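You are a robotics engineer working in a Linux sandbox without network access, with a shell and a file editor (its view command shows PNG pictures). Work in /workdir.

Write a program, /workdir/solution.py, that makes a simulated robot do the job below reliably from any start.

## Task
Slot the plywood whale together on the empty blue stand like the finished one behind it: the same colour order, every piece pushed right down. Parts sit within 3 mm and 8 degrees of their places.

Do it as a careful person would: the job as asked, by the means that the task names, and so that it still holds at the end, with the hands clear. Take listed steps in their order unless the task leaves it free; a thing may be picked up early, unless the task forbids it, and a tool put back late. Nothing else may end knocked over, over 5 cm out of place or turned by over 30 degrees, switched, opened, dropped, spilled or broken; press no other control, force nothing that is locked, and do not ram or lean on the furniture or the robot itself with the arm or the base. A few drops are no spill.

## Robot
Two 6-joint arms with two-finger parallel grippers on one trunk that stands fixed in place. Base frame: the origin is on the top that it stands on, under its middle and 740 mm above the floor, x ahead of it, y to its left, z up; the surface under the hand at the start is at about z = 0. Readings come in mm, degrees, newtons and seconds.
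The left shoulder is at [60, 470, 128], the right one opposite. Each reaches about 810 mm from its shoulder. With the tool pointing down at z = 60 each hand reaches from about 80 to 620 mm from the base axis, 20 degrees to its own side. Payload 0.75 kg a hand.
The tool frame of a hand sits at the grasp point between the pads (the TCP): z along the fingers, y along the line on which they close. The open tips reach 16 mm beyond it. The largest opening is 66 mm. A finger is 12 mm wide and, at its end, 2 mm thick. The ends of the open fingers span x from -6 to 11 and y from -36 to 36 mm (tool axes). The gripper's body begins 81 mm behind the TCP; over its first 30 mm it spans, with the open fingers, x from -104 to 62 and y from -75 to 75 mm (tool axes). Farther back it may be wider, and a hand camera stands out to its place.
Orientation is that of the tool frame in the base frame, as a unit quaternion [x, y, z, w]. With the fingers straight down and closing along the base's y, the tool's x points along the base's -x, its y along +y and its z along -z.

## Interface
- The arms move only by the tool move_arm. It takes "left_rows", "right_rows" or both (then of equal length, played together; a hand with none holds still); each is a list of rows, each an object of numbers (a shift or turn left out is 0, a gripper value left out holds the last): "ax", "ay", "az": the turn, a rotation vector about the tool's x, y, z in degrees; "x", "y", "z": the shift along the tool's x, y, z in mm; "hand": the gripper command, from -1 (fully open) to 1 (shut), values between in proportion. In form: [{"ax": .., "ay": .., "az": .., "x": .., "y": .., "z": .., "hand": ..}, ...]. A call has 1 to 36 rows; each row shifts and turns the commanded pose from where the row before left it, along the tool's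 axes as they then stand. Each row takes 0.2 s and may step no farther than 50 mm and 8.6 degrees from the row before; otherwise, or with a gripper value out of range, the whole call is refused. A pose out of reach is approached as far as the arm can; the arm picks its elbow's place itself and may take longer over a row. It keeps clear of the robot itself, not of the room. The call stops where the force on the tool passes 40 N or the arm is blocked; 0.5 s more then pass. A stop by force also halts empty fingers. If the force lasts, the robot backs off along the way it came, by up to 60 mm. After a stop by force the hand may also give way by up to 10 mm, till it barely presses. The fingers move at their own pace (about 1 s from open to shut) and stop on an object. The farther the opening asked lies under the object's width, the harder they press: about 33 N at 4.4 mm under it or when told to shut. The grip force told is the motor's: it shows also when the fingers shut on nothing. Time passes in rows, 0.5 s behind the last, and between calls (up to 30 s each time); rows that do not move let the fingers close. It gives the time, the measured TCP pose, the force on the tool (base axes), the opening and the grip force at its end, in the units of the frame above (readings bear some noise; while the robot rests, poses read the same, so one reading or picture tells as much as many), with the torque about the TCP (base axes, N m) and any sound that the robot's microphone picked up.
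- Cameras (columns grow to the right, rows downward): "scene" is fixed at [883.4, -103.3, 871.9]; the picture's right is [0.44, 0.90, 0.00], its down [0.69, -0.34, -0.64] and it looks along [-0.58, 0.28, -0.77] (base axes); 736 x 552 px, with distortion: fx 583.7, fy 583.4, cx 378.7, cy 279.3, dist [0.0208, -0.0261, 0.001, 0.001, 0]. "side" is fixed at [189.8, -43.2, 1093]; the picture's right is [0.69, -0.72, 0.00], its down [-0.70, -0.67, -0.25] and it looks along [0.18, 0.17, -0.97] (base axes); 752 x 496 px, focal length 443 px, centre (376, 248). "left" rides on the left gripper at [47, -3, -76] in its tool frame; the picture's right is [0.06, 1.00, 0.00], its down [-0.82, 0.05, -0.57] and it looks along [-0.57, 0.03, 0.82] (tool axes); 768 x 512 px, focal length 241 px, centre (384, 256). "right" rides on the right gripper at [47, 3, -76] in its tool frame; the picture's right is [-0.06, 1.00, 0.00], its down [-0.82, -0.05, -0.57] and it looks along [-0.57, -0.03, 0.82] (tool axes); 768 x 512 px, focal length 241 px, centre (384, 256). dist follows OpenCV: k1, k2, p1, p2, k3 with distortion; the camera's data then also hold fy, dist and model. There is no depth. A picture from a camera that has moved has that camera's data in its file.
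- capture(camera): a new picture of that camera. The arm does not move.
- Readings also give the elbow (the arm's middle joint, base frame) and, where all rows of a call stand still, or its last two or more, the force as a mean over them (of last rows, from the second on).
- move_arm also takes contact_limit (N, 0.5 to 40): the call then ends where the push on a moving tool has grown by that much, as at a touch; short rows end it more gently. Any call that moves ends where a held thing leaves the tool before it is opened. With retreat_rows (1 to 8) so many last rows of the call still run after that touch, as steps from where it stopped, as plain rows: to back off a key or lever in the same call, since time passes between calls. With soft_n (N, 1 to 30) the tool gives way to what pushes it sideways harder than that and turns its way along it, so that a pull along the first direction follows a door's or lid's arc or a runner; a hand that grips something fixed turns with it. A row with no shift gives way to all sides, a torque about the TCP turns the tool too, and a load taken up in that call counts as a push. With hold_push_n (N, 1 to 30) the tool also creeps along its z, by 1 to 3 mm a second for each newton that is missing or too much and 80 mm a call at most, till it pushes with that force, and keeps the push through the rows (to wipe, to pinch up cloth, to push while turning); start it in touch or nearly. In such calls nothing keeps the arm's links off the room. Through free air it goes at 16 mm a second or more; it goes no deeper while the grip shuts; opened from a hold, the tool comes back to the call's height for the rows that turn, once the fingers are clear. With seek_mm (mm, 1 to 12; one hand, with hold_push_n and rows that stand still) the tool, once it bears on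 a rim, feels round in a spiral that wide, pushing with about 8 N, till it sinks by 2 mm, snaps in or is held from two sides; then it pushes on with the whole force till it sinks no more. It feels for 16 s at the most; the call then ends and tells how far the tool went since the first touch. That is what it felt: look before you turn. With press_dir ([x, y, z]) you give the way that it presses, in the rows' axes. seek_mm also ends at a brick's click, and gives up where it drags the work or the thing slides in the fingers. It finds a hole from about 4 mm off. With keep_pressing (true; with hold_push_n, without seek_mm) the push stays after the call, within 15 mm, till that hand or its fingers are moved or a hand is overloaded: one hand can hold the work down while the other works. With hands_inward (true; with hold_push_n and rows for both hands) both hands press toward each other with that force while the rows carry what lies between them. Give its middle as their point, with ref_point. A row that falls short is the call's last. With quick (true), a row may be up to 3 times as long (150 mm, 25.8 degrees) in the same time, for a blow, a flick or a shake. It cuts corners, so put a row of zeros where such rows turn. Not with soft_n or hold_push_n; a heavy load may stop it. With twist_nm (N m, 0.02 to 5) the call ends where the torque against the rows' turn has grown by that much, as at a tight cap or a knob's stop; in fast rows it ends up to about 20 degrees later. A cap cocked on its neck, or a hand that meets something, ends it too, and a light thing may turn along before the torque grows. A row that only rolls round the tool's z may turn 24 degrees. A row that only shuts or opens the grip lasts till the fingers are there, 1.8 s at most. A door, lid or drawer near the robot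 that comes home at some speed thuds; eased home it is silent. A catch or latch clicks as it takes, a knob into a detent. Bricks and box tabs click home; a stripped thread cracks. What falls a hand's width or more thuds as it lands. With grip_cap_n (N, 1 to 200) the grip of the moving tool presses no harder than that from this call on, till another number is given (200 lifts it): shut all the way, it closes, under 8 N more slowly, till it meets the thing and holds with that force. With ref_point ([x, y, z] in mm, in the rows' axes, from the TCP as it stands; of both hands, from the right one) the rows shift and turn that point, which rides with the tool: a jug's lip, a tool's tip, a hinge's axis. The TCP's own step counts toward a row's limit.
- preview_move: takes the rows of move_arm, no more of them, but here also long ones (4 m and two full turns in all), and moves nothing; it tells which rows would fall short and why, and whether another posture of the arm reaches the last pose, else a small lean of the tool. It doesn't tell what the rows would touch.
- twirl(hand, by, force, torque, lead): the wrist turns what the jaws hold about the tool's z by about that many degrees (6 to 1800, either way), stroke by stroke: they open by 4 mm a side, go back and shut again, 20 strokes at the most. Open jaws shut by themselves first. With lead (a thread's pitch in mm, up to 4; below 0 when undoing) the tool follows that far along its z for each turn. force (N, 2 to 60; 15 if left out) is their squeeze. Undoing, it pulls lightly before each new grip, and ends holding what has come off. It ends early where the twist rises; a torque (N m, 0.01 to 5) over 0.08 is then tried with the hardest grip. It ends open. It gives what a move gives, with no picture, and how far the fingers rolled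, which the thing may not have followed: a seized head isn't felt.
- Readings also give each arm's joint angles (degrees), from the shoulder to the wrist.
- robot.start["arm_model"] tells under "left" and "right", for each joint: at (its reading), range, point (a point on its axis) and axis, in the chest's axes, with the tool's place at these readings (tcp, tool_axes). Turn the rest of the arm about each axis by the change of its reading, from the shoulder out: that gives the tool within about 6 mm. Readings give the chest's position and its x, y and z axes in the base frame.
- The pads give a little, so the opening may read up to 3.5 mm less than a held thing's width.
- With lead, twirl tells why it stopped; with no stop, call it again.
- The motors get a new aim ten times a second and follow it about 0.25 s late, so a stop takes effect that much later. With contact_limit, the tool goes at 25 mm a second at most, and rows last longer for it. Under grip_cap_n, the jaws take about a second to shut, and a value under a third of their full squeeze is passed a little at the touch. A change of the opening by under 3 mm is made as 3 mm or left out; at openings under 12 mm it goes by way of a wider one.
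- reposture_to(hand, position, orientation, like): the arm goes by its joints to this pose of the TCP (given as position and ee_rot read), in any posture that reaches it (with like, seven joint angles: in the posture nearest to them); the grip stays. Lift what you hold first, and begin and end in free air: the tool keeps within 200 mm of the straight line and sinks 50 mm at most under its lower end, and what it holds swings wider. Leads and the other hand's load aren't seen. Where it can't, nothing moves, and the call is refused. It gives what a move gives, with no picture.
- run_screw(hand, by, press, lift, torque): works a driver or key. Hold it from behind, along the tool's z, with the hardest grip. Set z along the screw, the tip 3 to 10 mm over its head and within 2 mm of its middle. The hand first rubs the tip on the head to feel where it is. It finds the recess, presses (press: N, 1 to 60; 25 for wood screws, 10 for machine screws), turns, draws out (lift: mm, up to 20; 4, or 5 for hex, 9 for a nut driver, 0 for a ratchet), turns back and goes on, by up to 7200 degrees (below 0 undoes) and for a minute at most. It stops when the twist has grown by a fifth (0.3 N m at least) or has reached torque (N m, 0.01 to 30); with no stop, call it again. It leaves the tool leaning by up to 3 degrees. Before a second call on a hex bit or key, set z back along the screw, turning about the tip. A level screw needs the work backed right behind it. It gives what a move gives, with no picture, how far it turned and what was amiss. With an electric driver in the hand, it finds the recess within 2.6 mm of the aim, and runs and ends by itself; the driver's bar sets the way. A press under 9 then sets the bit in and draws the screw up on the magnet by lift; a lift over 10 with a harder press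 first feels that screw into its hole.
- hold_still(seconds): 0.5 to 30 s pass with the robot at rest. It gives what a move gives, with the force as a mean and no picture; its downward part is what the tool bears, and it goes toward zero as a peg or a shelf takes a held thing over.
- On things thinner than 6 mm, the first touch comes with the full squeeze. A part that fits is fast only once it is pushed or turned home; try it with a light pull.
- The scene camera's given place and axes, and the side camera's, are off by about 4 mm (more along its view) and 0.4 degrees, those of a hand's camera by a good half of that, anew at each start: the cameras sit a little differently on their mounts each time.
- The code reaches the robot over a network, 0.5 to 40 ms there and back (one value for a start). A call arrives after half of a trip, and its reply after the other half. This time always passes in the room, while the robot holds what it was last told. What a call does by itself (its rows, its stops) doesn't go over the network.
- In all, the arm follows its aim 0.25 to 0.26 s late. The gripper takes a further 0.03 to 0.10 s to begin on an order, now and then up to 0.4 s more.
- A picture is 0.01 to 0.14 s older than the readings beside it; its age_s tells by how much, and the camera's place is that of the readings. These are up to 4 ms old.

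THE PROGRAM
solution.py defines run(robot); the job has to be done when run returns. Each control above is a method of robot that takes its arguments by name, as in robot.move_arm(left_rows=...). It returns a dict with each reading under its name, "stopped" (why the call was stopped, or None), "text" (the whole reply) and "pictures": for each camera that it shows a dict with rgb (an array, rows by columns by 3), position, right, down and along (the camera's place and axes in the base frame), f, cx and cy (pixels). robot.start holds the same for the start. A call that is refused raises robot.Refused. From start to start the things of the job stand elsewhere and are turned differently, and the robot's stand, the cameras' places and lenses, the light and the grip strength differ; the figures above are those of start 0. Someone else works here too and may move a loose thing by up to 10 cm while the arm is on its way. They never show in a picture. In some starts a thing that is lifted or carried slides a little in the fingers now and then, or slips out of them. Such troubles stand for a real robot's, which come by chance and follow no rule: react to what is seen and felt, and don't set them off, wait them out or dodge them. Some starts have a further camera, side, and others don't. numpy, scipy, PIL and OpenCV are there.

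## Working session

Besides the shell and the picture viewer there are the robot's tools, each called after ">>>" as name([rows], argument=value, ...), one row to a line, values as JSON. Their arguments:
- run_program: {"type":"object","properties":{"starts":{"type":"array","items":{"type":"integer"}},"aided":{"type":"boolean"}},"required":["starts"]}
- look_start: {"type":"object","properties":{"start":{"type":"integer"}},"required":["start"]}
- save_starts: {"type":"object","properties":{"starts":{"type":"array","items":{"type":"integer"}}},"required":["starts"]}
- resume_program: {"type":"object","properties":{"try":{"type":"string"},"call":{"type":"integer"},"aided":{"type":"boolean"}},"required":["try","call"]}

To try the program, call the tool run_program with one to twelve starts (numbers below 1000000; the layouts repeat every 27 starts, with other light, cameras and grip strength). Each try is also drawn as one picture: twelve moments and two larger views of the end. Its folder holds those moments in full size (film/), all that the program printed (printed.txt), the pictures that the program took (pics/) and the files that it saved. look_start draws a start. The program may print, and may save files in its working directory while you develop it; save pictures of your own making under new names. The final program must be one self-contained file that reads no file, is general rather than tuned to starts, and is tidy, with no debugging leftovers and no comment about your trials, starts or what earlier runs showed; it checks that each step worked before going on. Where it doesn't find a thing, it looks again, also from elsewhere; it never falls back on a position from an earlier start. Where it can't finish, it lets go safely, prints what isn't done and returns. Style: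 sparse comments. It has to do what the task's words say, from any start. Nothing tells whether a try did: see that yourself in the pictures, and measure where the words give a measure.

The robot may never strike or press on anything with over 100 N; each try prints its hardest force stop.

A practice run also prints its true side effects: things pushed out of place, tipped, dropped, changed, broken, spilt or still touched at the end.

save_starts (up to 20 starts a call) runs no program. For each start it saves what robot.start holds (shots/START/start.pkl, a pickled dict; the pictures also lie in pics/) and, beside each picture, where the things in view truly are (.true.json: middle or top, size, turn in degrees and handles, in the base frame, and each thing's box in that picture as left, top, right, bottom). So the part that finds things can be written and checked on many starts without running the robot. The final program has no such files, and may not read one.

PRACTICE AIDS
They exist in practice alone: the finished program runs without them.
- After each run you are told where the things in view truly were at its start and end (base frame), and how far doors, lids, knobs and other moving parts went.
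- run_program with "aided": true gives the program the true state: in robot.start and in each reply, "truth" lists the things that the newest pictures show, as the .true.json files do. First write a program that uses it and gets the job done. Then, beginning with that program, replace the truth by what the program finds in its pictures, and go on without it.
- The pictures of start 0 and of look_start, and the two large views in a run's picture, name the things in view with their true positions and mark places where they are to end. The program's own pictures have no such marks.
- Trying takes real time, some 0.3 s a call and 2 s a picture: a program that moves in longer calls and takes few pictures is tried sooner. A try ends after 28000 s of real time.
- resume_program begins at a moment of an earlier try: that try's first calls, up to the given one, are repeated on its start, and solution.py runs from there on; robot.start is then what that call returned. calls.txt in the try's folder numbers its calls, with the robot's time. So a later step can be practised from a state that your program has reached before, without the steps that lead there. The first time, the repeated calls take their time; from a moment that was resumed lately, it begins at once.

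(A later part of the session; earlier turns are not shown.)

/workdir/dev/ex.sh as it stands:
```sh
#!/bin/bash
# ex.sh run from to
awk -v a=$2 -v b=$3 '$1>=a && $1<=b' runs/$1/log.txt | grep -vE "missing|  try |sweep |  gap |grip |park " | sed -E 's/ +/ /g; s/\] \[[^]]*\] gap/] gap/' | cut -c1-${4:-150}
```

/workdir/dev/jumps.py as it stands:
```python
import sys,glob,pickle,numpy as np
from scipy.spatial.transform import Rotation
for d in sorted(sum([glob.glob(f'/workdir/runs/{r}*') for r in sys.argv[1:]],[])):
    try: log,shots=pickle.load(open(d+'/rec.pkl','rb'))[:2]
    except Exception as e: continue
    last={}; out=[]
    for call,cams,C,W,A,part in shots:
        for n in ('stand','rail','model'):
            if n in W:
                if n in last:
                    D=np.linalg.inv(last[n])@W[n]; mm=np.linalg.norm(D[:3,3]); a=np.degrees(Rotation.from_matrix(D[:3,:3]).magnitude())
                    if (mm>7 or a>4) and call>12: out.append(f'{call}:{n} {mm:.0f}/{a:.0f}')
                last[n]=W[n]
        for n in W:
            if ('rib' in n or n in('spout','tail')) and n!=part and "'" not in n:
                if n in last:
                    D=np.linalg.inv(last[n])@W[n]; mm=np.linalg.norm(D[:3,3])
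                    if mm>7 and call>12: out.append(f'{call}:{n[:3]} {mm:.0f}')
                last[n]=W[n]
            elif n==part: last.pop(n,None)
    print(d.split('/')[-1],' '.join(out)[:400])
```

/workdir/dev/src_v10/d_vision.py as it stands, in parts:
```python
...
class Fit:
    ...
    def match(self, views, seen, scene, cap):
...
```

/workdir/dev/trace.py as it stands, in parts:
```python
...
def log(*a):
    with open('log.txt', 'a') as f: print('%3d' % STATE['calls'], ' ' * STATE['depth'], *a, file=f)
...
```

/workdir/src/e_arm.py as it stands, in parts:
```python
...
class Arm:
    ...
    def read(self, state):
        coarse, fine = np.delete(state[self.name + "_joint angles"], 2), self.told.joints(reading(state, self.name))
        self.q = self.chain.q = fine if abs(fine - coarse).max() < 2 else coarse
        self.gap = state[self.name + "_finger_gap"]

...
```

>>> run_program(starts=[23505,22689,30405,30753,31106,31459,31814,32167,32520,32875,33233,33586])

```text
start 23505: the program ran to its end; ended at 903 s after 427 calls; force stops 0; side effects: none; picture: runs/027_start23505/film.png
truly, at the start (base frame, mm): blue whale stand middle [277.0, -103.0, 12.0], turned 88.0 degrees; whale body middle [148.0, -96.0, 78.0], turned 96.0 degrees; red whale rib middle [360.0, -354.0, 61.0], turned 102.0 degrees; orange whale rib middle [271.0, 112.0, 60.0], turned 80.0 degrees; yellow whale rib middle [285.0, 195.0, 58.0], turned 80.0 degrees; green whale rib middle [378.0, -436.0, 54.0], turned 102.0 degrees; blue whale rib middle [264.0, 70.0, 48.0], turned 80.0 degrees; purple whale rib middle [350.0, -313.0, 43.0], turned 102.0 degrees; whale tail middle [369.0, -395.0, 43.0], turned 102.0 degrees; whale spout middle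 [278.0, 153.0, 43.0], turned 80.0 degrees; grooved block middle [364.0, -375.0, 11.0], turned 102.0 degrees; grooved block middle [274.0, 132.0, 11.0], turned 80.0 degrees; grooved rail middle [149.0, -112.0, 11.0], turned 96.0 degrees; finished whale model middle [27.0, -223.0, 92.0], turned 87.0 degrees
truly, at the end (base frame, mm): blue whale stand middle [278.0, -103.0, 12.0], turned 88.0 degrees; whale body middle [278.0, -93.0, 78.0], turned 88.0 degrees; red whale rib middle [275.0, -168.0, 95.0], turned 88.0 degrees; orange whale rib middle [276.0, -140.0, 94.0], turned -92.0 degrees; yellow whale rib middle [277.0, -112.0, 92.0], turned -92.0 degrees; green whale rib middle [278.0, -85.0, 88.0], turned 89.0 degrees; blue whale rib middle [279.0, -57.0, 82.0], turned 88.0 degrees; purple whale rib middle [279.0, -29.0, 77.0], turned 88.0 degrees; whale tail middle [281.0, 27.0, 147.0], turned 88.0 degrees; whale spout middle [275.0, -198.0, 137.0], turned -92.0 degrees; grooved block middle [364.0, -375.0, 11.0], turned 102.0 degrees; grooved block middle [274.0, 132.0, 11.0], turned 80.0 degrees; finished whale model middle [27.0, -223.0, 92.0], turned 87.0 degrees
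The whale is finished.
real 1235 cpu 73 calls 427

start 22689: the program ran to its end; ended at 1060 s after 470 calls; force stops 0; side effects: none; picture: runs/027_start22689/film.png
truly, at the start (base frame, mm): blue whale stand middle [317.0, -128.0, 12.0], turned -90.0 degrees; whale body middle [123.0, -78.0, 78.0], turned 112.0 degrees; red whale rib middle [209.0, -378.0, 61.0], turned 114.0 degrees; orange whale rib middle [319.0, 85.0, 60.0], turned 55.0 degrees; yellow whale rib middle [367.0, 154.0, 58.0], turned 55.0 degrees; green whale rib middle [244.0, -454.0, 54.0], turned 114.0 degrees; blue whale rib middle [295.0, 51.0, 48.0], turned 55.0 degrees; purple whale rib middle [192.0, -339.0, 43.0], turned 114.0 degrees; whale tail middle [226.0, -416.0, 43.0], turned 114.0 degrees; whale spout middle [343.0, 119.0, 43.0], turned 55.0 degrees; grooved block middle [331.0, 102.0, 11.0], turned 55.0 degrees; grooved rail middle [129.0, -92.0, 11.0], turned 112.0 degrees; grooved block middle [218.0, -397.0, 11.0], turned 114.0 degrees; finished whale model middle [-41.0, -218.0, 92.0], turned 107.0 degrees
truly, at the end (base frame, mm): blue whale stand middle [336.0, -216.0, 12.0], turned -91.0 degrees; whale body middle [336.0, -225.0, 78.0], turned -90.0 degrees; red whale rib middle [336.0, -150.0, 95.0], turned 90.0 degrees; orange whale rib middle [336.0, -178.0, 94.0], turned -90.0 degrees; yellow whale rib middle [336.0, -206.0, 92.0], turned -91.0 degrees; green whale rib middle [335.0, -234.0, 88.0], turned 90.0 degrees; blue whale rib middle [335.0, -262.0, 82.0], turned -90.0 degrees; purple whale rib middle [335.0, -290.0, 77.0], turned 90.0 degrees; whale tail middle [334.0, -346.0, 147.0], turned 90.0 degrees; whale spout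 middle [336.0, -120.0, 137.0], turned -90.0 degrees; grooved block middle [218.0, -397.0, 11.0], turned 114.0 degrees; grooved block middle [331.0, 103.0, 11.0], turned 55.0 degrees
the stand has moved
The whale is finished.
real 1469 cpu 77 calls 470

start 30405: the program ran to its end; ended at 892 s after 419 calls; force stops 0; side effects: none; picture: runs/027_start30405/film.png
truly, at the start (base frame, mm): blue whale stand middle [297.0, -10.0, 12.0], turned 74.0 degrees; whale body middle [137.0, 20.0, 78.0], turned 106.0 degrees; red whale rib middle [131.0, -244.0, 61.0], turned 115.0 degrees; orange whale rib middle [380.0, 225.0, 60.0], turned 90.0 degrees; yellow whale rib middle [380.0, 309.0, 58.0], turned 90.0 degrees; green whale rib middle [167.0, -320.0, 54.0], turned 115.0 degrees; blue whale rib middle [379.0, 183.0, 48.0], turned 90.0 degrees; purple whale rib middle [113.0, -206.0, 43.0], turned 115.0 degrees; whale tail middle [149.0, -282.0, 43.0], turned 115.0 degrees; whale spout middle [380.0, 267.0, 43.0], turned 90.0 degrees; grooved block middle [380.0, 246.0, 11.0], turned 90.0 degrees; grooved rail middle [141.0, 5.0, 11.0], turned 106.0 degrees; grooved block middle [140.0, -263.0, 11.0], turned 115.0 degrees
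truly, at the end (base frame, mm): blue whale stand middle [298.0, -11.0, 12.0], turned 74.0 degrees; whale body middle [300.0, -2.0, 78.0], turned 74.0 degrees; red whale rib middle [279.0, -74.0, 95.0], turned 74.0 degrees; orange whale rib middle [287.0, -47.0, 94.0], turned 73.0 degrees; yellow whale rib middle [295.0, -20.0, 92.0], turned 74.0 degrees; green whale rib middle [303.0, 7.0, 88.0], turned -104.0 degrees; blue whale rib middle [310.0, 33.0, 82.0], turned 74.0 degrees; purple whale rib middle [318.0, 60.0, 77.0], turned -106.0 degrees; whale tail middle [334.0, 114.0, 147.0], turned 74.0 degrees; whale spout middle [271.0, -103.0, 137.0], turned 74.0 degrees; grooved block middle [379.0, 247.0, 11.0], turned 89.0 degrees; grooved block middle [140.0, -263.0, 11.0], turned 115.0 degrees
The whale is finished.
real 1261 cpu 86 calls 419

start 30753: the program ran to its end; ended at 801 s after 399 calls; force stops 0; side effects: none; picture: runs/027_start30753/film.png
truly, at the start (base frame, mm): blue whale stand middle [260.0, 80.0, 12.0], turned 89.0 degrees; whale body middle [137.0, 146.0, 78.0], turned 71.0 degrees; red whale rib middle [351.0, -196.0, 61.0], turned 56.0 degrees; orange whale rib middle [292.0, 304.0, 60.0], turned 59.0 degrees; yellow whale rib middle [335.0, 376.0, 58.0], turned 59.0 degrees; green whale rib middle [304.0, -265.0, 54.0], turned 56.0 degrees; blue whale rib middle [270.0, 268.0, 48.0], turned 59.0 degrees; purple whale rib middle [375.0, -161.0, 43.0], turned 56.0 degrees; whale tail middle [327.0, -230.0, 43.0], turned 56.0 degrees; whale spout middle [313.0, 340.0, 43.0], turned 59.0 degrees; grooved block middle [339.0, -213.0, 11.0], turned 56.0 degrees; grooved block middle [302.0, 322.0, 11.0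], turned 59.0 degrees; grooved rail middle [132.0, 131.0, 11.0], turned 71.0 degrees; finished whale model middle [52.0, -210.0, 92.0], turned 124.0 degrees
truly, at the end (base frame, mm): blue whale stand middle [260.0, 80.0, 12.0], turned 89.0 degrees; whale body middle [260.0, 89.0, 78.0], turned 89.0 degrees; red whale rib middle [259.0, 14.0, 95.0], turned -92.0 degrees; orange whale rib middle [259.0, 42.0, 94.0], turned 89.0 degrees; yellow whale rib middle [260.0, 70.0, 92.0], turned 88.0 degrees; green whale rib middle [260.0, 98.0, 88.0], turned -91.0 degrees; blue whale rib middle [261.0, 126.0, 82.0], turned 89.0 degrees; purple whale rib middle [261.0, 154.0, 77.0], turned 89.0 degrees; whale tail middle [262.0, 210.0, 147.0], turned 89.0 degrees; whale spout middle [258.0, -16.0, 137.0], turned 89.0 degrees; grooved block middle [302.0, 323.0, 11.0], turned 60.0 degrees; grooved block middle [340.0, -212.0, 11.0], turned 56.0 degrees; finished whale model middle [52.0, -210.0, 92.0], turned 124.0 degrees; grooved rail middle [132.0, 131.0, 11.0], turned 71.0 degrees
The whale is finished.
real 1101 cpu 65 calls 399

start 31106: the program ran to its end; ended at 1040 s after 482 calls; force stops 0; side effects: none; picture: runs/027_start31106/film.png
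truly, at the start (base frame, mm): blue whale stand middle [153.0, 9.0, 12.0], turned -92.0 degrees; whale body middle [300.0, -23.0, 78.0], turned -80.0 degrees; red whale rib middle [165.0, 247.0, 61.0], turned -59.0 degrees; orange whale rib middle [206.0, -283.0, 60.0], turned -76.0 degrees; yellow whale rib middle [226.0, -365.0, 58.0], turned -76.0 degrees; green whale rib middle [121.0, 319.0, 54.0], turned -59.0 degrees; blue whale rib middle [196.0, -242.0, 48.0], turned -76.0 degrees; purple whale rib middle [186.0, 211.0, 43.0], turned -59.0 degrees; whale tail middle [143.0, 283.0, 43.0], turned -59.0 degrees; whale spout middle [216.0, -324.0, 43.0], turned -76.0 degrees; grooved rail middle [297.0, -7.0, 11.0], turned -80.0 degrees; grooved block middle [211.0, -304.0, 11.0], turned -76.0 degrees; finished whale model middle [391.0, 308.0, 92.0], turned -48.0 degrees; grooved block middle [154.0, 265.0, 11.0], turned -59.0 degrees
truly, at the end (base frame, mm): blue whale stand middle [153.0, 8.0, 12.0], turned -92.0 degrees; whale body middle [153.0, -1.0, 78.0], turned -92.0 degrees; red whale rib middle [155.0, 74.0, 95.0], turned -91.0 degrees; orange whale rib middle [154.0, 46.0, 94.0], turned 89.0 degrees; yellow whale rib middle [153.0, 19.0, 92.0], turned -93.0 degrees; green whale rib middle [152.0, -9.0, 88.0], turned -93.0 degrees; blue whale rib middle [151.0, -37.0, 82.0], turned -92.0 degrees; purple whale rib middle [150.0, -65.0, 77.0], turned 88.0 degrees; whale tail middle [148.0, -121.0, 147.0], turned 88.0 degrees; whale spout middle [157.0, 104.0, 137.0], turned 89.0 degrees; finished whale model middle [391.0, 308.0, 92.0], turned -48.0 degrees; grooved block middle [211.0, -305.0, 11.0], turned -76.0 degrees; grooved block middle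 [153.0, 266.0, 11.0], turned -59.0 degrees
the spout isn't where it was
The whale is finished.
real 1558 cpu 104 calls 482

start 31459: the program ran to its end; ended at 869 s after 413 calls; force stops 0; side effects: none; picture: runs/027_start31459/film.png
truly, at the start (base frame, mm): blue whale stand middle [197.0, -16.0, 12.0], turned 91.0 degrees; whale body middle [96.0, 20.0, 78.0], turned 91.0 degrees; red whale rib middle [115.0, -235.0, 61.0], turned 78.0 degrees; orange whale rib middle [192.0, 233.0, 60.0], turned 84.0 degrees; yellow whale rib middle [201.0, 317.0, 58.0], turned 84.0 degrees; green whale rib middle [97.0, -317.0, 54.0], turned 78.0 degrees; blue whale rib middle [188.0, 192.0, 48.0], turned 84.0 degrees; purple whale rib middle [124.0, -194.0, 43.0], turned 78.0 degrees; whale tail middle [106.0, -276.0, 43.0], turned 78.0 degrees; whale spout middle [197.0, 275.0, 43.0], turned 84.0 degrees; grooved block middle [195.0, 254.0, 11.0], turned 84.0 degrees; grooved block middle [111.0, -256.0, 11.0], turned 78.0 degrees; grooved rail middle [97.0, 4.0, 11.0], turned 91.0 degrees
truly, at the end (base frame, mm): blue whale stand middle [197.0, -17.0, 12.0], turned 92.0 degrees; whale body middle [197.0, -8.0, 78.0], turned 92.0 degrees; red whale rib middle [199.0, -83.0, 95.0], turned -90.0 degrees; orange whale rib middle [198.0, -55.0, 94.0], turned 91.0 degrees; yellow whale rib middle [197.0, -27.0, 92.0], turned 91.0 degrees; green whale rib middle [196.0, 1.0, 88.0], turned -89.0 degrees; blue whale rib middle [196.0, 29.0, 82.0], turned 91.0 degrees; purple whale rib middle [195.0, 57.0, 77.0], turned 92.0 degrees; whale tail middle [194.0, 113.0, 147.0], turned -88.0 degrees; whale spout middle [199.0, -113.0, 137.0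], turned -89.0 degrees; grooved block middle [195.0, 255.0, 11.0], turned 84.0 degrees; grooved block middle [111.0, -256.0, 11.0], turned 78.0 degrees
The whale is finished.
real 1223 cpu 79 calls 413

start 31814: the program ran to its end; ended at 888 s after 423 calls; force stops 0; side effects: none; picture: runs/027_start31814/film.png
truly, at the start (base frame, mm): blue whale stand middle [220.0, 101.0, 12.0], turned 85.0 degrees; whale body middle [97.0, 141.0, 78.0], turned 96.0 degrees; red whale rib middle [173.0, -239.0, 61.0], turned 68.0 degrees; orange whale rib middle [263.0, 329.0, 60.0], turned 90.0 degrees; yellow whale rib middle [264.0, 413.0, 58.0], turned 90.0 degrees; green whale rib middle [142.0, -317.0, 54.0], turned 68.0 degrees; blue whale rib middle [263.0, 287.0, 48.0], turned 90.0 degrees; purple whale rib middle [188.0, -200.0, 43.0], turned 68.0 degrees; whale tail middle [157.0, -278.0, 43.0], turned 68.0 degrees; whale spout middle [263.0, 371.0, 43.0], turned 90.0 degrees; grooved block middle [263.0, 350.0, 11.0], turned 90.0 degrees; grooved block middle [165.0, -259.0, 11.0], turned 68.0 degrees; grooved rail middle [99.0, 126.0, 11.0], turned 96.0 degrees; finished whale model middle [-40.0, -207.0, 92.0], turned 81.0 degrees
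truly, at the end (base frame, mm): blue whale stand middle [220.0, 100.0, 12.0], turned 85.0 degrees; whale body middle [221.0, 109.0, 78.0], turned 85.0 degrees; red whale rib middle [214.0, 34.0, 95.0], turned 85.0 degrees; orange whale rib middle [217.0, 62.0, 94.0], turned 83.0 degrees; yellow whale rib middle [219.0, 90.0, 92.0], turned 85.0 degrees; green whale rib middle [221.0, 118.0, 88.0], turned 84.0 degrees; blue whale rib middle [224.0, 146.0, 82.0], turned -95.0 degrees; purple whale rib middle [226.0, 174.0, 77.0], turned 84.0 degrees; whale tail middle [231.0, 229.0, 147.0], turned 85.0 degrees; whale spout middle [212.0, 4.0, 137.0], turned 85.0 degrees; grooved block middle [263.0, 350.0, 11.0], turned 90.0 degrees; grooved block middle [165.0, -258.0, 11.0], turned 68.0 degrees
The whale is finished.
real 1273 cpu 77 calls 423

start 32167: the program ran to its end; ended at 916 s after 454 calls; force stops 0; side effects: none; picture: runs/027_start32167/film.png
truly, at the start (base frame, mm): blue whale stand middle [128.0, 20.0, 12.0], turned 83.0 degrees; whale body middle [298.0, -25.0, 78.0], turned -89.0 degrees; red whale rib middle [54.0, 240.0, 61.0], turned -87.0 degrees; orange whale rib middle [119.0, -233.0, 60.0], turned -57.0 degrees; yellow whale rib middle [165.0, -303.0, 58.0], turned -57.0 degrees; green whale rib middle [50.0, 324.0, 54.0], turned -87.0 degrees; blue whale rib middle [96.0, -198.0, 48.0], turned -57.0 degrees; purple whale rib middle [56.0, 198.0, 43.0], turned -87.0 degrees; whale tail middle [52.0, 282.0, 43.0], turned -87.0 degrees; whale spout middle [142.0, -268.0, 43.0], turned -57.0 degrees; grooved rail middle [298.0, -9.0, 11.0], turned -89.0 degrees; finished whale model middle [365.0, 300.0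, 92.0], turned -66.0 degrees; grooved block middle [130.0, -250.0, 11.0], turned -57.0 degrees; grooved block middle [53.0, 261.0, 11.0], turned -87.0 degrees
truly, at the end (base frame, mm): blue whale stand middle [129.0, 18.0, 12.0], turned 83.0 degrees; whale body middle [130.0, 27.0, 78.0], turned 83.0 degrees; red whale rib middle [120.0, -48.0, 95.0], turned -97.0 degrees; orange whale rib middle [124.0, -20.0, 94.0], turned -98.0 degrees; yellow whale rib middle [127.0, 8.0, 92.0], turned -97.0 degrees; green whale rib middle [131.0, 35.0, 88.0], turned -97.0 degrees; blue whale rib middle [134.0, 63.0, 82.0], turned 83.0 degrees; purple whale rib middle [138.0, 91.0, 77.0], turned -97.0 degrees; whale tail middle [145.0, 146.0, 147.0], turned -97.0 degrees; whale spout middle [117.0, -78.0, 137.0], turned -97.0 degrees; finished whale model middle [365.0, 300.0, 92.0], turned -66.0 degrees; grooved block middle [131.0, -251.0, 11.0], turned -57.0 degrees; grooved block middle [53.0, 261.0, 11.0], turned -87.0 degrees
The whale is finished.
real 1338 cpu 87 calls 454

start 32520: the program ran to its end; ended at 910 s after 432 calls; force stops 0; side effects: none; picture: runs/027_start32520/film.png
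truly, at the start (base frame, mm): blue whale stand middle [335.0, 57.0, 12.0], turned 71.0 degrees; whale body middle [175.0, 94.0, 78.0], turned 71.0 degrees; red whale rib middle [157.0, -158.0, 61.0], turned 89.0 degrees; orange whale rib middle [230.0, 388.0, 60.0], turned 86.0 degrees; yellow whale rib middle [237.0, 472.0, 58.0], turned 86.0 degrees; green whale rib middle [155.0, -242.0, 54.0], turned 89.0 degrees; blue whale rib middle [227.0, 346.0, 48.0], turned 86.0 degrees; purple whale rib middle [158.0, -116.0, 43.0], turned 89.0 degrees; whale tail middle [156.0, -200.0, 43.0], turned 89.0 degrees; whale spout middle [234.0, 430.0, 43.0], turned 86.0 degrees; grooved rail middle [170.0, 80.0, 11.0], turned 71.0 degrees; grooved block middle [232.0, 409.0, 11.0], turned 86.0 degrees; grooved block middle [157.0, -179.0, 11.0], turned 89.0 degrees; finished whale model middle [-44.0, -224.0, 92.0], turned 114.0 degrees
truly, at the end (base frame, mm): blue whale stand middle [336.0, 57.0, 12.0], turned 71.0 degrees; whale body middle [339.0, 66.0, 78.0], turned 71.0 degrees; red whale rib middle [314.0, -4.0, 95.0], turned 70.0 degrees; orange whale rib middle [323.0, 22.0, 94.0], turned 71.0 degrees; yellow whale rib middle [333.0, 48.0, 92.0], turned -109.0 degrees; green whale rib middle [342.0, 74.0, 88.0], turned 71.0 degrees; blue whale rib middle [351.0, 101.0, 82.0], turned 71.0 degrees; purple whale rib middle [360.0, 127.0, 77.0], turned 71.0 degrees; whale tail middle [379.0, 180.0, 147.0], turned 71.0 degrees; whale spout middle [304.0, -33.0, 137.0], turned 71.0 degrees; grooved block middle [232.0, 409.0, 11.0], turned 86.0 degrees; grooved block middle [157.0, -179.0, 11.0], turned 89.0 degrees
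The whale is finished.
real 1277 cpu 79 calls 432

start 32875: the program ran to its end; ended at 823 s after 397 calls; force stops 0; side effects: none; picture: runs/027_start32875/film.png
truly, at the start (base frame, mm): blue whale stand middle [240.0, 6.0, 12.0], turned -112.0 degrees; whale body middle [95.0, 132.0, 78.0], turned 95.0 degrees; red whale rib middle [113.0, -222.0, 61.0], turned 72.0 degrees; orange whale rib middle [294.0, 307.0, 60.0], turned 77.0 degrees; yellow whale rib middle [312.0, 389.0, 58.0], turned 77.0 degrees; green whale rib middle [87.0, -302.0, 54.0], turned 72.0 degrees; blue whale rib middle [285.0, 266.0, 48.0], turned 77.0 degrees; purple whale rib middle [126.0, -182.0, 43.0], turned 72.0 degrees; whale tail middle [100.0, -262.0, 43.0], turned 72.0 degrees; whale spout middle [303.0, 348.0, 43.0], turned 77.0 degrees; grooved block middle [299.0, 327.0, 11.0], turned 77.0 degrees; grooved rail middle [97.0, 116.0, 11.0], turned 95.0 degrees; grooved block middle [106.0, -242.0, 11.0], turned 72.0 degrees
truly, at the end (base frame, mm): blue whale stand middle [240.0, 5.0, 12.0], turned -113.0 degrees; whale body middle [237.0, -3.0, 78.0], turned -113.0 degrees; red whale rib middle [265.0, 66.0, 95.0], turned -112.0 degrees; orange whale rib middle [255.0, 40.0, 94.0], turned 68.0 degrees; yellow whale rib middle [244.0, 15.0, 92.0], turned 67.0 degrees; green whale rib middle [233.0, -11.0, 88.0], turned 67.0 degrees; blue whale rib middle [223.0, -37.0, 82.0], turned 68.0 degrees; purple whale rib middle [212.0, -63.0, 77.0], turned -113.0 degrees; whale tail middle [191.0, -114.0, 147.0], turned 67.0 degrees; whale spout middle [277.0, 94.0, 137.0], turned 67.0 degrees; grooved block middle [299.0, 329.0, 11.0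], turned 78.0 degrees; grooved block middle [106.0, -242.0, 11.0], turned 72.0 degrees
The whale is finished.
real 1232 cpu 80 calls 397

start 33233: the program ran to its end; ended at 794 s after 405 calls; force stops 0; side effects: none; picture: runs/027_start33233/film.png
truly, at the start (base frame, mm): blue whale stand middle [240.0, 126.0, 12.0], turned 93.0 degrees; whale body middle [140.0, 179.0, 78.0], turned 90.0 degrees; red whale rib middle [331.0, -164.0, 61.0], turned 72.0 degrees; orange whale rib middle [319.0, 351.0, 60.0], turned 84.0 degrees; yellow whale rib middle [329.0, 434.0, 58.0], turned 84.0 degrees; green whale rib middle [305.0, -244.0, 54.0], turned 72.0 degrees; blue whale rib middle [315.0, 309.0, 48.0], turned 84.0 degrees; purple whale rib middle [344.0, -124.0, 43.0], turned 72.0 degrees; whale tail middle [318.0, -204.0, 43.0], turned 72.0 degrees; whale spout middle [324.0, 393.0, 43.0], turned 84.0 degrees; grooved block middle [325.0, -184.0, 11.0], turned 72.0 degrees; grooved block middle [322.0, 372.0, 11.0], turned 84.0 degrees; grooved rail middle [141.0, 164.0, 11.0], turned 90.0 degrees
truly, at the end (base frame, mm): blue whale stand middle [240.0, 125.0, 12.0], turned 93.0 degrees; whale body middle [239.0, 134.0, 78.0], turned 93.0 degrees; red whale rib middle [243.0, 59.0, 95.0], turned 93.0 degrees; orange whale rib middle [242.0, 87.0, 94.0], turned 94.0 degrees; yellow whale rib middle [240.0, 115.0, 92.0], turned 95.0 degrees; green whale rib middle [239.0, 142.0, 88.0], turned -87.0 degrees; blue whale rib middle [237.0, 170.0, 82.0], turned 94.0 degrees; purple whale rib middle [236.0, 198.0, 77.0], turned 94.0 degrees; whale tail middle [233.0, 254.0, 147.0], turned -87.0 degrees; whale spout middle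 [245.0, 29.0, 137.0], turned 93.0 degrees; grooved block middle [322.0, 372.0, 11.0], turned 84.0 degrees; grooved block middle [325.0, -184.0, 11.0], turned 72.0 degrees; grooved rail middle [141.0, 164.0, 11.0], turned 90.0 degrees
The whale is finished.
real 1161 cpu 62 calls 405

start 33586: the program ran to its end; ended at 864 s after 425 calls; force stops 0; side effects: none; picture: runs/027_start33586/film.png
truly, at the start (base frame, mm): blue whale stand middle [276.0, 46.0, 12.0], turned 79.0 degrees; whale body middle [136.0, 114.0, 78.0], turned 85.0 degrees; red whale rib middle [263.0, -190.0, 61.0], turned 91.0 degrees; orange whale rib middle [282.0, 394.0, 60.0], turned 117.0 degrees; yellow whale rib middle [244.0, 468.0, 58.0], turned 117.0 degrees; green whale rib middle [264.0, -274.0, 54.0], turned 91.0 degrees; blue whale rib middle [301.0, 356.0, 48.0], turned 117.0 degrees; purple whale rib middle [263.0, -148.0, 43.0], turned 91.0 degrees; whale tail middle [264.0, -232.0, 43.0], turned 91.0 degrees; whale spout middle [263.0, 431.0, 43.0], turned 117.0 degrees; grooved block middle [272.0, 412.0, 11.0], turned 117.0 degrees; grooved block middle [264.0, -211.0, 11.0], turned 91.0 degrees; grooved rail middle [134.0, 99.0, 11.0], turned 85.0 degrees
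truly, at the end (base frame, mm): blue whale stand middle [276.0, 45.0, 12.0], turned 79.0 degrees; whale body middle [278.0, 54.0, 78.0], turned 79.0 degrees; red whale rib middle [263.0, -19.0, 95.0], turned 79.0 degrees; orange whale rib middle [268.0, 8.0, 94.0], turned 79.0 degrees; yellow whale rib middle [274.0, 35.0, 92.0], turned 78.0 degrees; green whale rib middle [280.0, 63.0, 88.0], turned -101.0 degrees; blue whale rib middle [285.0, 90.0, 82.0], turned 79.0 degrees; purple whale rib middle [290.0, 118.0, 77.0], turned -102.0 degrees; whale tail middle [302.0, 173.0, 147.0], turned -100.0 degrees; whale spout middle [257.0, -49.0, 137.0], turned 79.0 degrees; grooved block middle [271.0, 414.0, 11.0], turned 117.0 degrees; grooved block middle [263.0, -212.0, 11.0], turned 91.0 degrees; finished whale model middle [26.0, -217.0, 92.0], turned 106.0 degrees
The whale is finished.
real 1243 cpu 84 calls 425
```

```bash
cd /workdir; grep -n STUCK runs/027_*/log.txt; c=$(grep STUCK runs/027_start31106/log.txt | awk '{print $1}'); dev/ex.sh 027_start31106 $((c-12)) $((c+14)) 170; echo; c=$(grep STUCK runs/027_start22689/log.txt | awk '{print $1}'); dev/ex.sh 027_start22689 $((c-14)) $((c+4)) 170; python3 dev/jumps.py 027; python3 - <<'E'
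import re,glob
for f in sorted(glob.glob('runs/027_*/log.txt')):
    L=open(f).read().split('\n'); out=[]
    for l in L:
        m=re.match(r'\s*(\d+)\s+(\w+)( rib)? .*sup (\d\.\d\d)/(\d+)',l)
        if m and float(m[4])<0.55 and int(m[5])>25: out.append(f'{m[1]}:{m[2][:3]} {m[4]}/{m[5]}')
    print(f.split('/')[1],' '.join(out))
E
```

```text
runs/027_start22689/log.txt:81: 47    STUCK the stand has moved
runs/027_start31106/log.txt:565:349    STUCK the spout isn't where it was
337 > l 5 push miss [-0.6 -0.4 2. ] gap 5.1 F [-1. 1. 0.] q [ 97 9 99 -40 79 106]
338 > l 6 push miss [-0.7 -0.8 2. ] gap 5.1 F [-2. -3. 1.] q [ 97 10 100 -40 78 108]
339 > l 6 push miss [-0.4 -0.8 0.5] gap 5.1 F [-1. -2. -0.] q [ 97 11 101 -40 76 109]
340 > l 5 push miss [-0.3 -0.9 3.5] gap 5.1 F [-1. -1. 3.] q [ 97 11 102 -40 75 110]
341 look ri 0.2s chi 2 sta 0.83/474 red 0.81/63
341 red rib off [ 1.42 0.6 -0.22 0.2 -0.48 -0.1 ] sd [0.6 1.4 0.5 0.8 0.6 1. ] sup 0.81/63 in left hand [-0.5 0.1 -0.3 0.6 1.6 0.9] lean -0.6
342 > l 1 push miss [-0.1 0. 0.1] gap 5.1 F [-0. 0. -2.] q [ 97 11 102 -40 75 110]
344 > l 6 free miss [0.3 0.2 0.1] gap 14.0 F [-0. 1. -2.] q [100 10 98 -39 81 109]
346 look ri le 0.5s chi 4 sta 0.76/1463
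346 red rib off [ 0.08 0.04 -0.42 0.31 0.17 0.22] sd [0.3 0.3 0.3 0.2 0.3 0.5] sup 0.57/240 in body lean 0.0
346 fit spout
346 plan spout
346 0.4s right -10@-14,52 w6 None 
346 pick right spout
347 > r 26 free miss [-0. -0.2 -0.4] gap 65.9 F [1. 0. 1.] q [ 37 -17 120 2 85 24]
349 look ri sc 1.1s chi 4 sta 0.85/423 rai 1.00/20 blo 0.71/392 blo 0.93/209 mod 0.90/112
349 spout sup 0.27/84 
349 forget spout
349 STUCK the spout isn't where it was
349 recover
350 > l 7 push miss [ 0.7 -0.6 -0. ] gap 14.0 F [-1. -4. 1.] q [104 9 94 -38 87 108]
351 > r 2 push miss [-0.1 0. -0.1] gap 65.9 F [-2. -0. 0.] q [ 37 -17 120 2 85 24]
352 > l 28 free miss [ 1.6 -0.9 -1.1] gap 14.0 F [ 2. -1. -1.] q [ 5 -35 115 0 80 0]
353 > r 13 free miss [ 0.4 0.3 -0.2] gap 65.9 F [1. 1. 2.] q [ 5 -35 115 0 80 0]
353 survey spout
354 look sc 1.1s chi 2 sta 0.81/400 rai 0.87/91 blo 0.68/78 blo 0.91/213 mod 0.81/537
354 fallen spout 0.0s [[ 236 -352 14]] 
355 look si 0.7s chi 8 sta 0.88/431 rai 0.80/122 blo 0.35/130 blo 0.90/194 mod 0.83/547
355 fallen spout 0.1s [[ 212 -328 42]] 
355 next_view
356 > r 17 free miss [ 0.3 -1.7 -0.2] gap 65.9 F [2. 0. 0.] q [ 8 -27 119 15 94 48]
357 look ri 0.4s chi 0 sta 0.00/0 rai 0.84/123 blo 0.15/232 blo 0.00/0 mod 0.00/0
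357 plan spout
357 0.4s right -10@14,52 w6 None 
357 pick right spout
359 > r 47 free miss [-0. 1.4 0.3] gap 65.9 F [1. 2. 0.] q [ 58 -37 134 -10 75 -132]
361 look ri sc 1.5s chi 4 sta 0.89/653 rai 0.90/90 blo 0.50/391 blo 0.91/210 mod 0.82/534
361 spout sup 0.84/90 
363 > r 8 free miss [ 0.1 -0.2 -0. ] gap 22.6 F [-0. -2. 2.] q [ 58 -33 146 -12 60 -130]

 34 > r 8 free miss [-1. -1.1 -1.1] gap 21.8 F [ 1. 1. -0.] q [ 77 1 102 7 68 -31]
 35 look ri 0.2s chi 3 sta 1.00/151 rai 0.93/415 blo 0.79/245 blo 0.00/0 mod 0.81/488
 35 body sup 0.90/250 
 35 take right body
 36 > r 5 free miss [ 0.6 -0.9 -0.5] gap 21.8 F [1. 4. 1.] q [ 78 2 104 7 64 -31]
 37 > r 5 free miss [-0.4 1.1 0.2] gap 21.8 F [ 1. 4. -0.] q [ 78 4 105 7 61 -30]
 39 > r 6 push miss [-0.2 0. -0.5] gap 5.4 F [ 0. -2. -2.] q [ 78 3 102 7 66 -30]
 40 > r 4 free miss [-0.3 0.4 -0.6] gap 5.4 F [-0. -0. -2.] q [ 78 2 97 7 72 -29]
 40 plan body
 40 0.4s right 10@12,111 w6 None 
 40 insert right body
 42 > r 49 free miss [ 0.1 -0.5 -0.7] gap 5.4 F [-1. -1. -2.] q [ 55 18 79 -5 91 151]
 42 watch left body
 45 > l 78 free miss [2. 0.9 0.4] gap 66.0 F [ 0. 8. -0.] q [ 85 43 69 -63 61 -114]
 47 look le ri 0.7s chi 12 sta 0.97/464 bod 0.96/556
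 47 body sup 0.96/556 [-0.2 0. 0.4 -0.5 0.3 0. ]
 47 STUCK the stand has moved
 47 recover
 50 > l 48 free miss [ 0. 0.2 -1.9] gap 66.0 F [-1. -0. -4.] q [ 5 -35 115 0 80 0]
 51 > r 27 free miss [ 0.5 0. -0.5] gap 5.4 F [2. 1. 2.] q [ 5 -35 115 0 80 -1]
 51 plan body
 51 0.4s right 10@11,112 w6 None 
 51 insert right body
027_start22689 47:stand 93/0
027_start23505 
027_start30405 
027_start30753 
027_start31106 
027_start31459 
027_start31814 
027_start32167 
027_start32520 
027_start32875 
027_start33233 
027_start33586 16:stand 13/0
027_start22689 
027_start23505 
027_start30405 206:yel 0.40/145 209:yel 0.32/130
027_start30753 
027_start31106 349:spo 0.27/84
027_start31459 
027_start31814 
027_start32167 158:blu 0.51/169 175:blu 0.38/94 177:blu 0.42/90 179:blu 0.41/92 184:blu 0.54/211 200:blu 0.39/66 202:blu 0.38/68 285:yel 0.49/72
027_start32520 
027_start32875 
027_start33233 
027_start33586 138:blu 0.52/101
```

```bash
cd /workdir; python3 - <<'E'
import cv2,numpy as np,glob
L=[('027_start31106','349_right'),('027_start31106','357_right'),('027_start30405','206'),('027_start30405','209'),('027_start32167','175'),('027_start32167','200')]
ims=[]
for r,n in L:
    f=sorted(glob.glob(f'runs/{r}/ov/{n}*.jpg'))
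    print(f)
    im=cv2.imread(f[0]); im=cv2.resize(im,(714,476),interpolation=cv2.INTER_AREA); cv2.putText(im,f[0][-22:],(5,20),0,.7,(255,0,255),2); ims.append(im)
cv2.imwrite('/tmp/s.png',np.vstack([np.hstack(ims[i:i+2]) for i in range(0,6,2)]))
E
grep -n "blo " runs/027_start31106/log.txt | grep look | sed -E 's/ +/ /g' | cut -c1-130 | head -40
```

```text
['runs/027_start31106/ov/349_right.jpg']
['runs/027_start31106/ov/357_right.jpg']
['runs/027_start30405/ov/206_left.jpg', 'runs/027_start30405/ov/206_scene.jpg']
['runs/027_start30405/ov/209_left.jpg']
['runs/027_start32167/ov/175_right.jpg']
['runs/027_start32167/ov/200_right.jpg']
17: 4 look si 2.5s chi 9 sta 0.95/153 rai 0.91/309 blo 0.65/211 blo 0.86/276 mod 0.83/553
25: 6 look le 2.6s chi 17 sta 0.95/272 rai 0.90/238 blo 0.68/344 blo 0.90/239 mod 0.67/42
31: 9 look le 2.8s chi 7 sta 1.00/31 rai 0.99/216 blo 0.00/0 blo 0.71/576 mod 0.62/104
37: 12 look le 1.9s chi 9 sta 1.00/120 rai 0.67/312 blo 0.57/237 blo 0.87/119 mod 0.00/0
41: 14 look le 1.3s chi 13 sta 0.25/55 rai 0.00/0 blo 0.00/0 blo 0.80/444 mod 0.80/283
43: 18 look le 0.2s chi 4 sta 0.99/295 rai 0.96/523 blo 0.81/188 blo 0.90/123 mod 0.00/0
48: 20 look ri 1.6s chi 5 sta 1.00/271 rai 0.90/479 blo 0.00/0 blo 0.78/314 mod 0.53/57
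50: 23 look ri 0.8s chi 7 sta 0.96/73 rai 0.89/237 blo 0.92/323 blo 0.84/171 mod 0.83/496
52: 25 look ri 0.6s chi 3 sta 0.95/110 rai 0.92/328 blo 0.83/229 blo 0.84/235 mod 0.84/557
54: 27 look ri 0.1s chi 6 sta 0.00/0 rai 0.00/0 blo 0.83/459 blo 0.00/0 mod 0.00/0
58: 30 look ri 0.8s chi 5 sta 1.00/258 rai 0.83/220 blo 0.00/0 blo 0.92/190 mod 0.00/0
66: 34 look le sc 1.7s chi 5 sta 0.93/287 rai 0.90/700 blo 0.69/229 blo 0.95/288 mod 1.00/31
71: 37 look le 0.1s chi 1 sta 1.00/188 rai 0.83/417 blo 0.00/8 blo 0.00/0 mod 0.00/0
128: 81 look le sc 0.6s chi 12 sta 0.91/580 rai 0.73/159 blo 0.75/154 blo 0.92/763 mod 0.75/243
135: 84 look le 0.9s chi 2 sta 1.00/98 rai 0.21/117 blo 0.94/47 blo 0.77/377 mod 0.00/0
220:132 look ri sc 1.5s chi 8 sta 0.95/592 rai 0.80/98 blo 0.59/631 blo 0.92/106 mod 0.85/190
227:135 look ri 0.7s chi 3 sta 0.97/386 rai 0.00/0 blo 0.61/460 blo 0.00/0 mod 0.00/0
284:169 look le sc 1.9s chi 5 sta 0.90/325 rai 0.78/148 blo 0.67/110 blo 0.89/663 mod 0.79/516
289:172 look le 0.2s chi 2 sta 0.00/0 rai 0.24/17 blo 0.00/0 blo 0.84/549 mod 0.79/149
342:211 look ri sc 1.6s chi 15 sta 0.93/317 rai 0.89/105 blo 0.68/577 blo 0.94/208 mod 0.90/147
351:214 look ri 1.7s chi 3 sta 1.00/63 rai 0.92/126 blo 0.59/529 blo 0.00/0 mod 0.63/129
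413:256 look ri sc 2.2s chi 11 sta 0.86/422 rai 0.92/291 blo 0.68/270 blo 0.95/240 mod 0.79/645
420:259 look ri 1.4s chi 2 sta 0.92/180 rai 0.97/196 blo 0.56/392 blo 0.00/0 mod 0.72/320
500:311 look le sc 3.2s chi 6 sta 0.78/339 rai 0.88/128 blo 0.55/93 blo 0.82/561 mod 0.77/676
511:314 look le 2.6s chi 1 sta 0.76/37 rai 0.65/66 blo 0.00/0 blo 0.77/429 mod 0.68/228
562:349 look ri sc 1.1s chi 4 sta 0.85/423 rai 1.00/20 blo 0.71/392 blo 0.93/209 mod 0.90/112
578:354 look sc 1.1s chi 2 sta 0.81/400 rai 0.87/91 blo 0.68/78 blo 0.91/213 mod 0.81/537
583:355 look si 0.7s chi 8 sta 0.88/431 rai 0.80/122 blo 0.35/130 blo 0.90/194 mod 0.83/547
590:357 look ri 0.4s chi 0 sta 0.00/0 rai 0.84/123 blo 0.15/232 blo 0.00/0 mod 0.00/0
598:361 look ri sc 1.5s chi 4 sta 0.89/653 rai 0.90/90 blo 0.50/391 blo 0.91/210 mod 0.82/534
605:364 look ri 0.4s chi 2 sta 0.97/107 rai 0.00/0 blo 0.38/348 blo 0.00/0 mod 0.00/0
687:416 look le sc 2.4s chi 2 sta 0.89/309 rai 0.89/57 blo 0.57/70 blo 0.68/320 mod 0.78/731
696:419 look le 1.3s chi 1 sta 0.00/0 rai 0.55/47 blo 0.00/0 blo 0.92/272 mod 0.59/243
```

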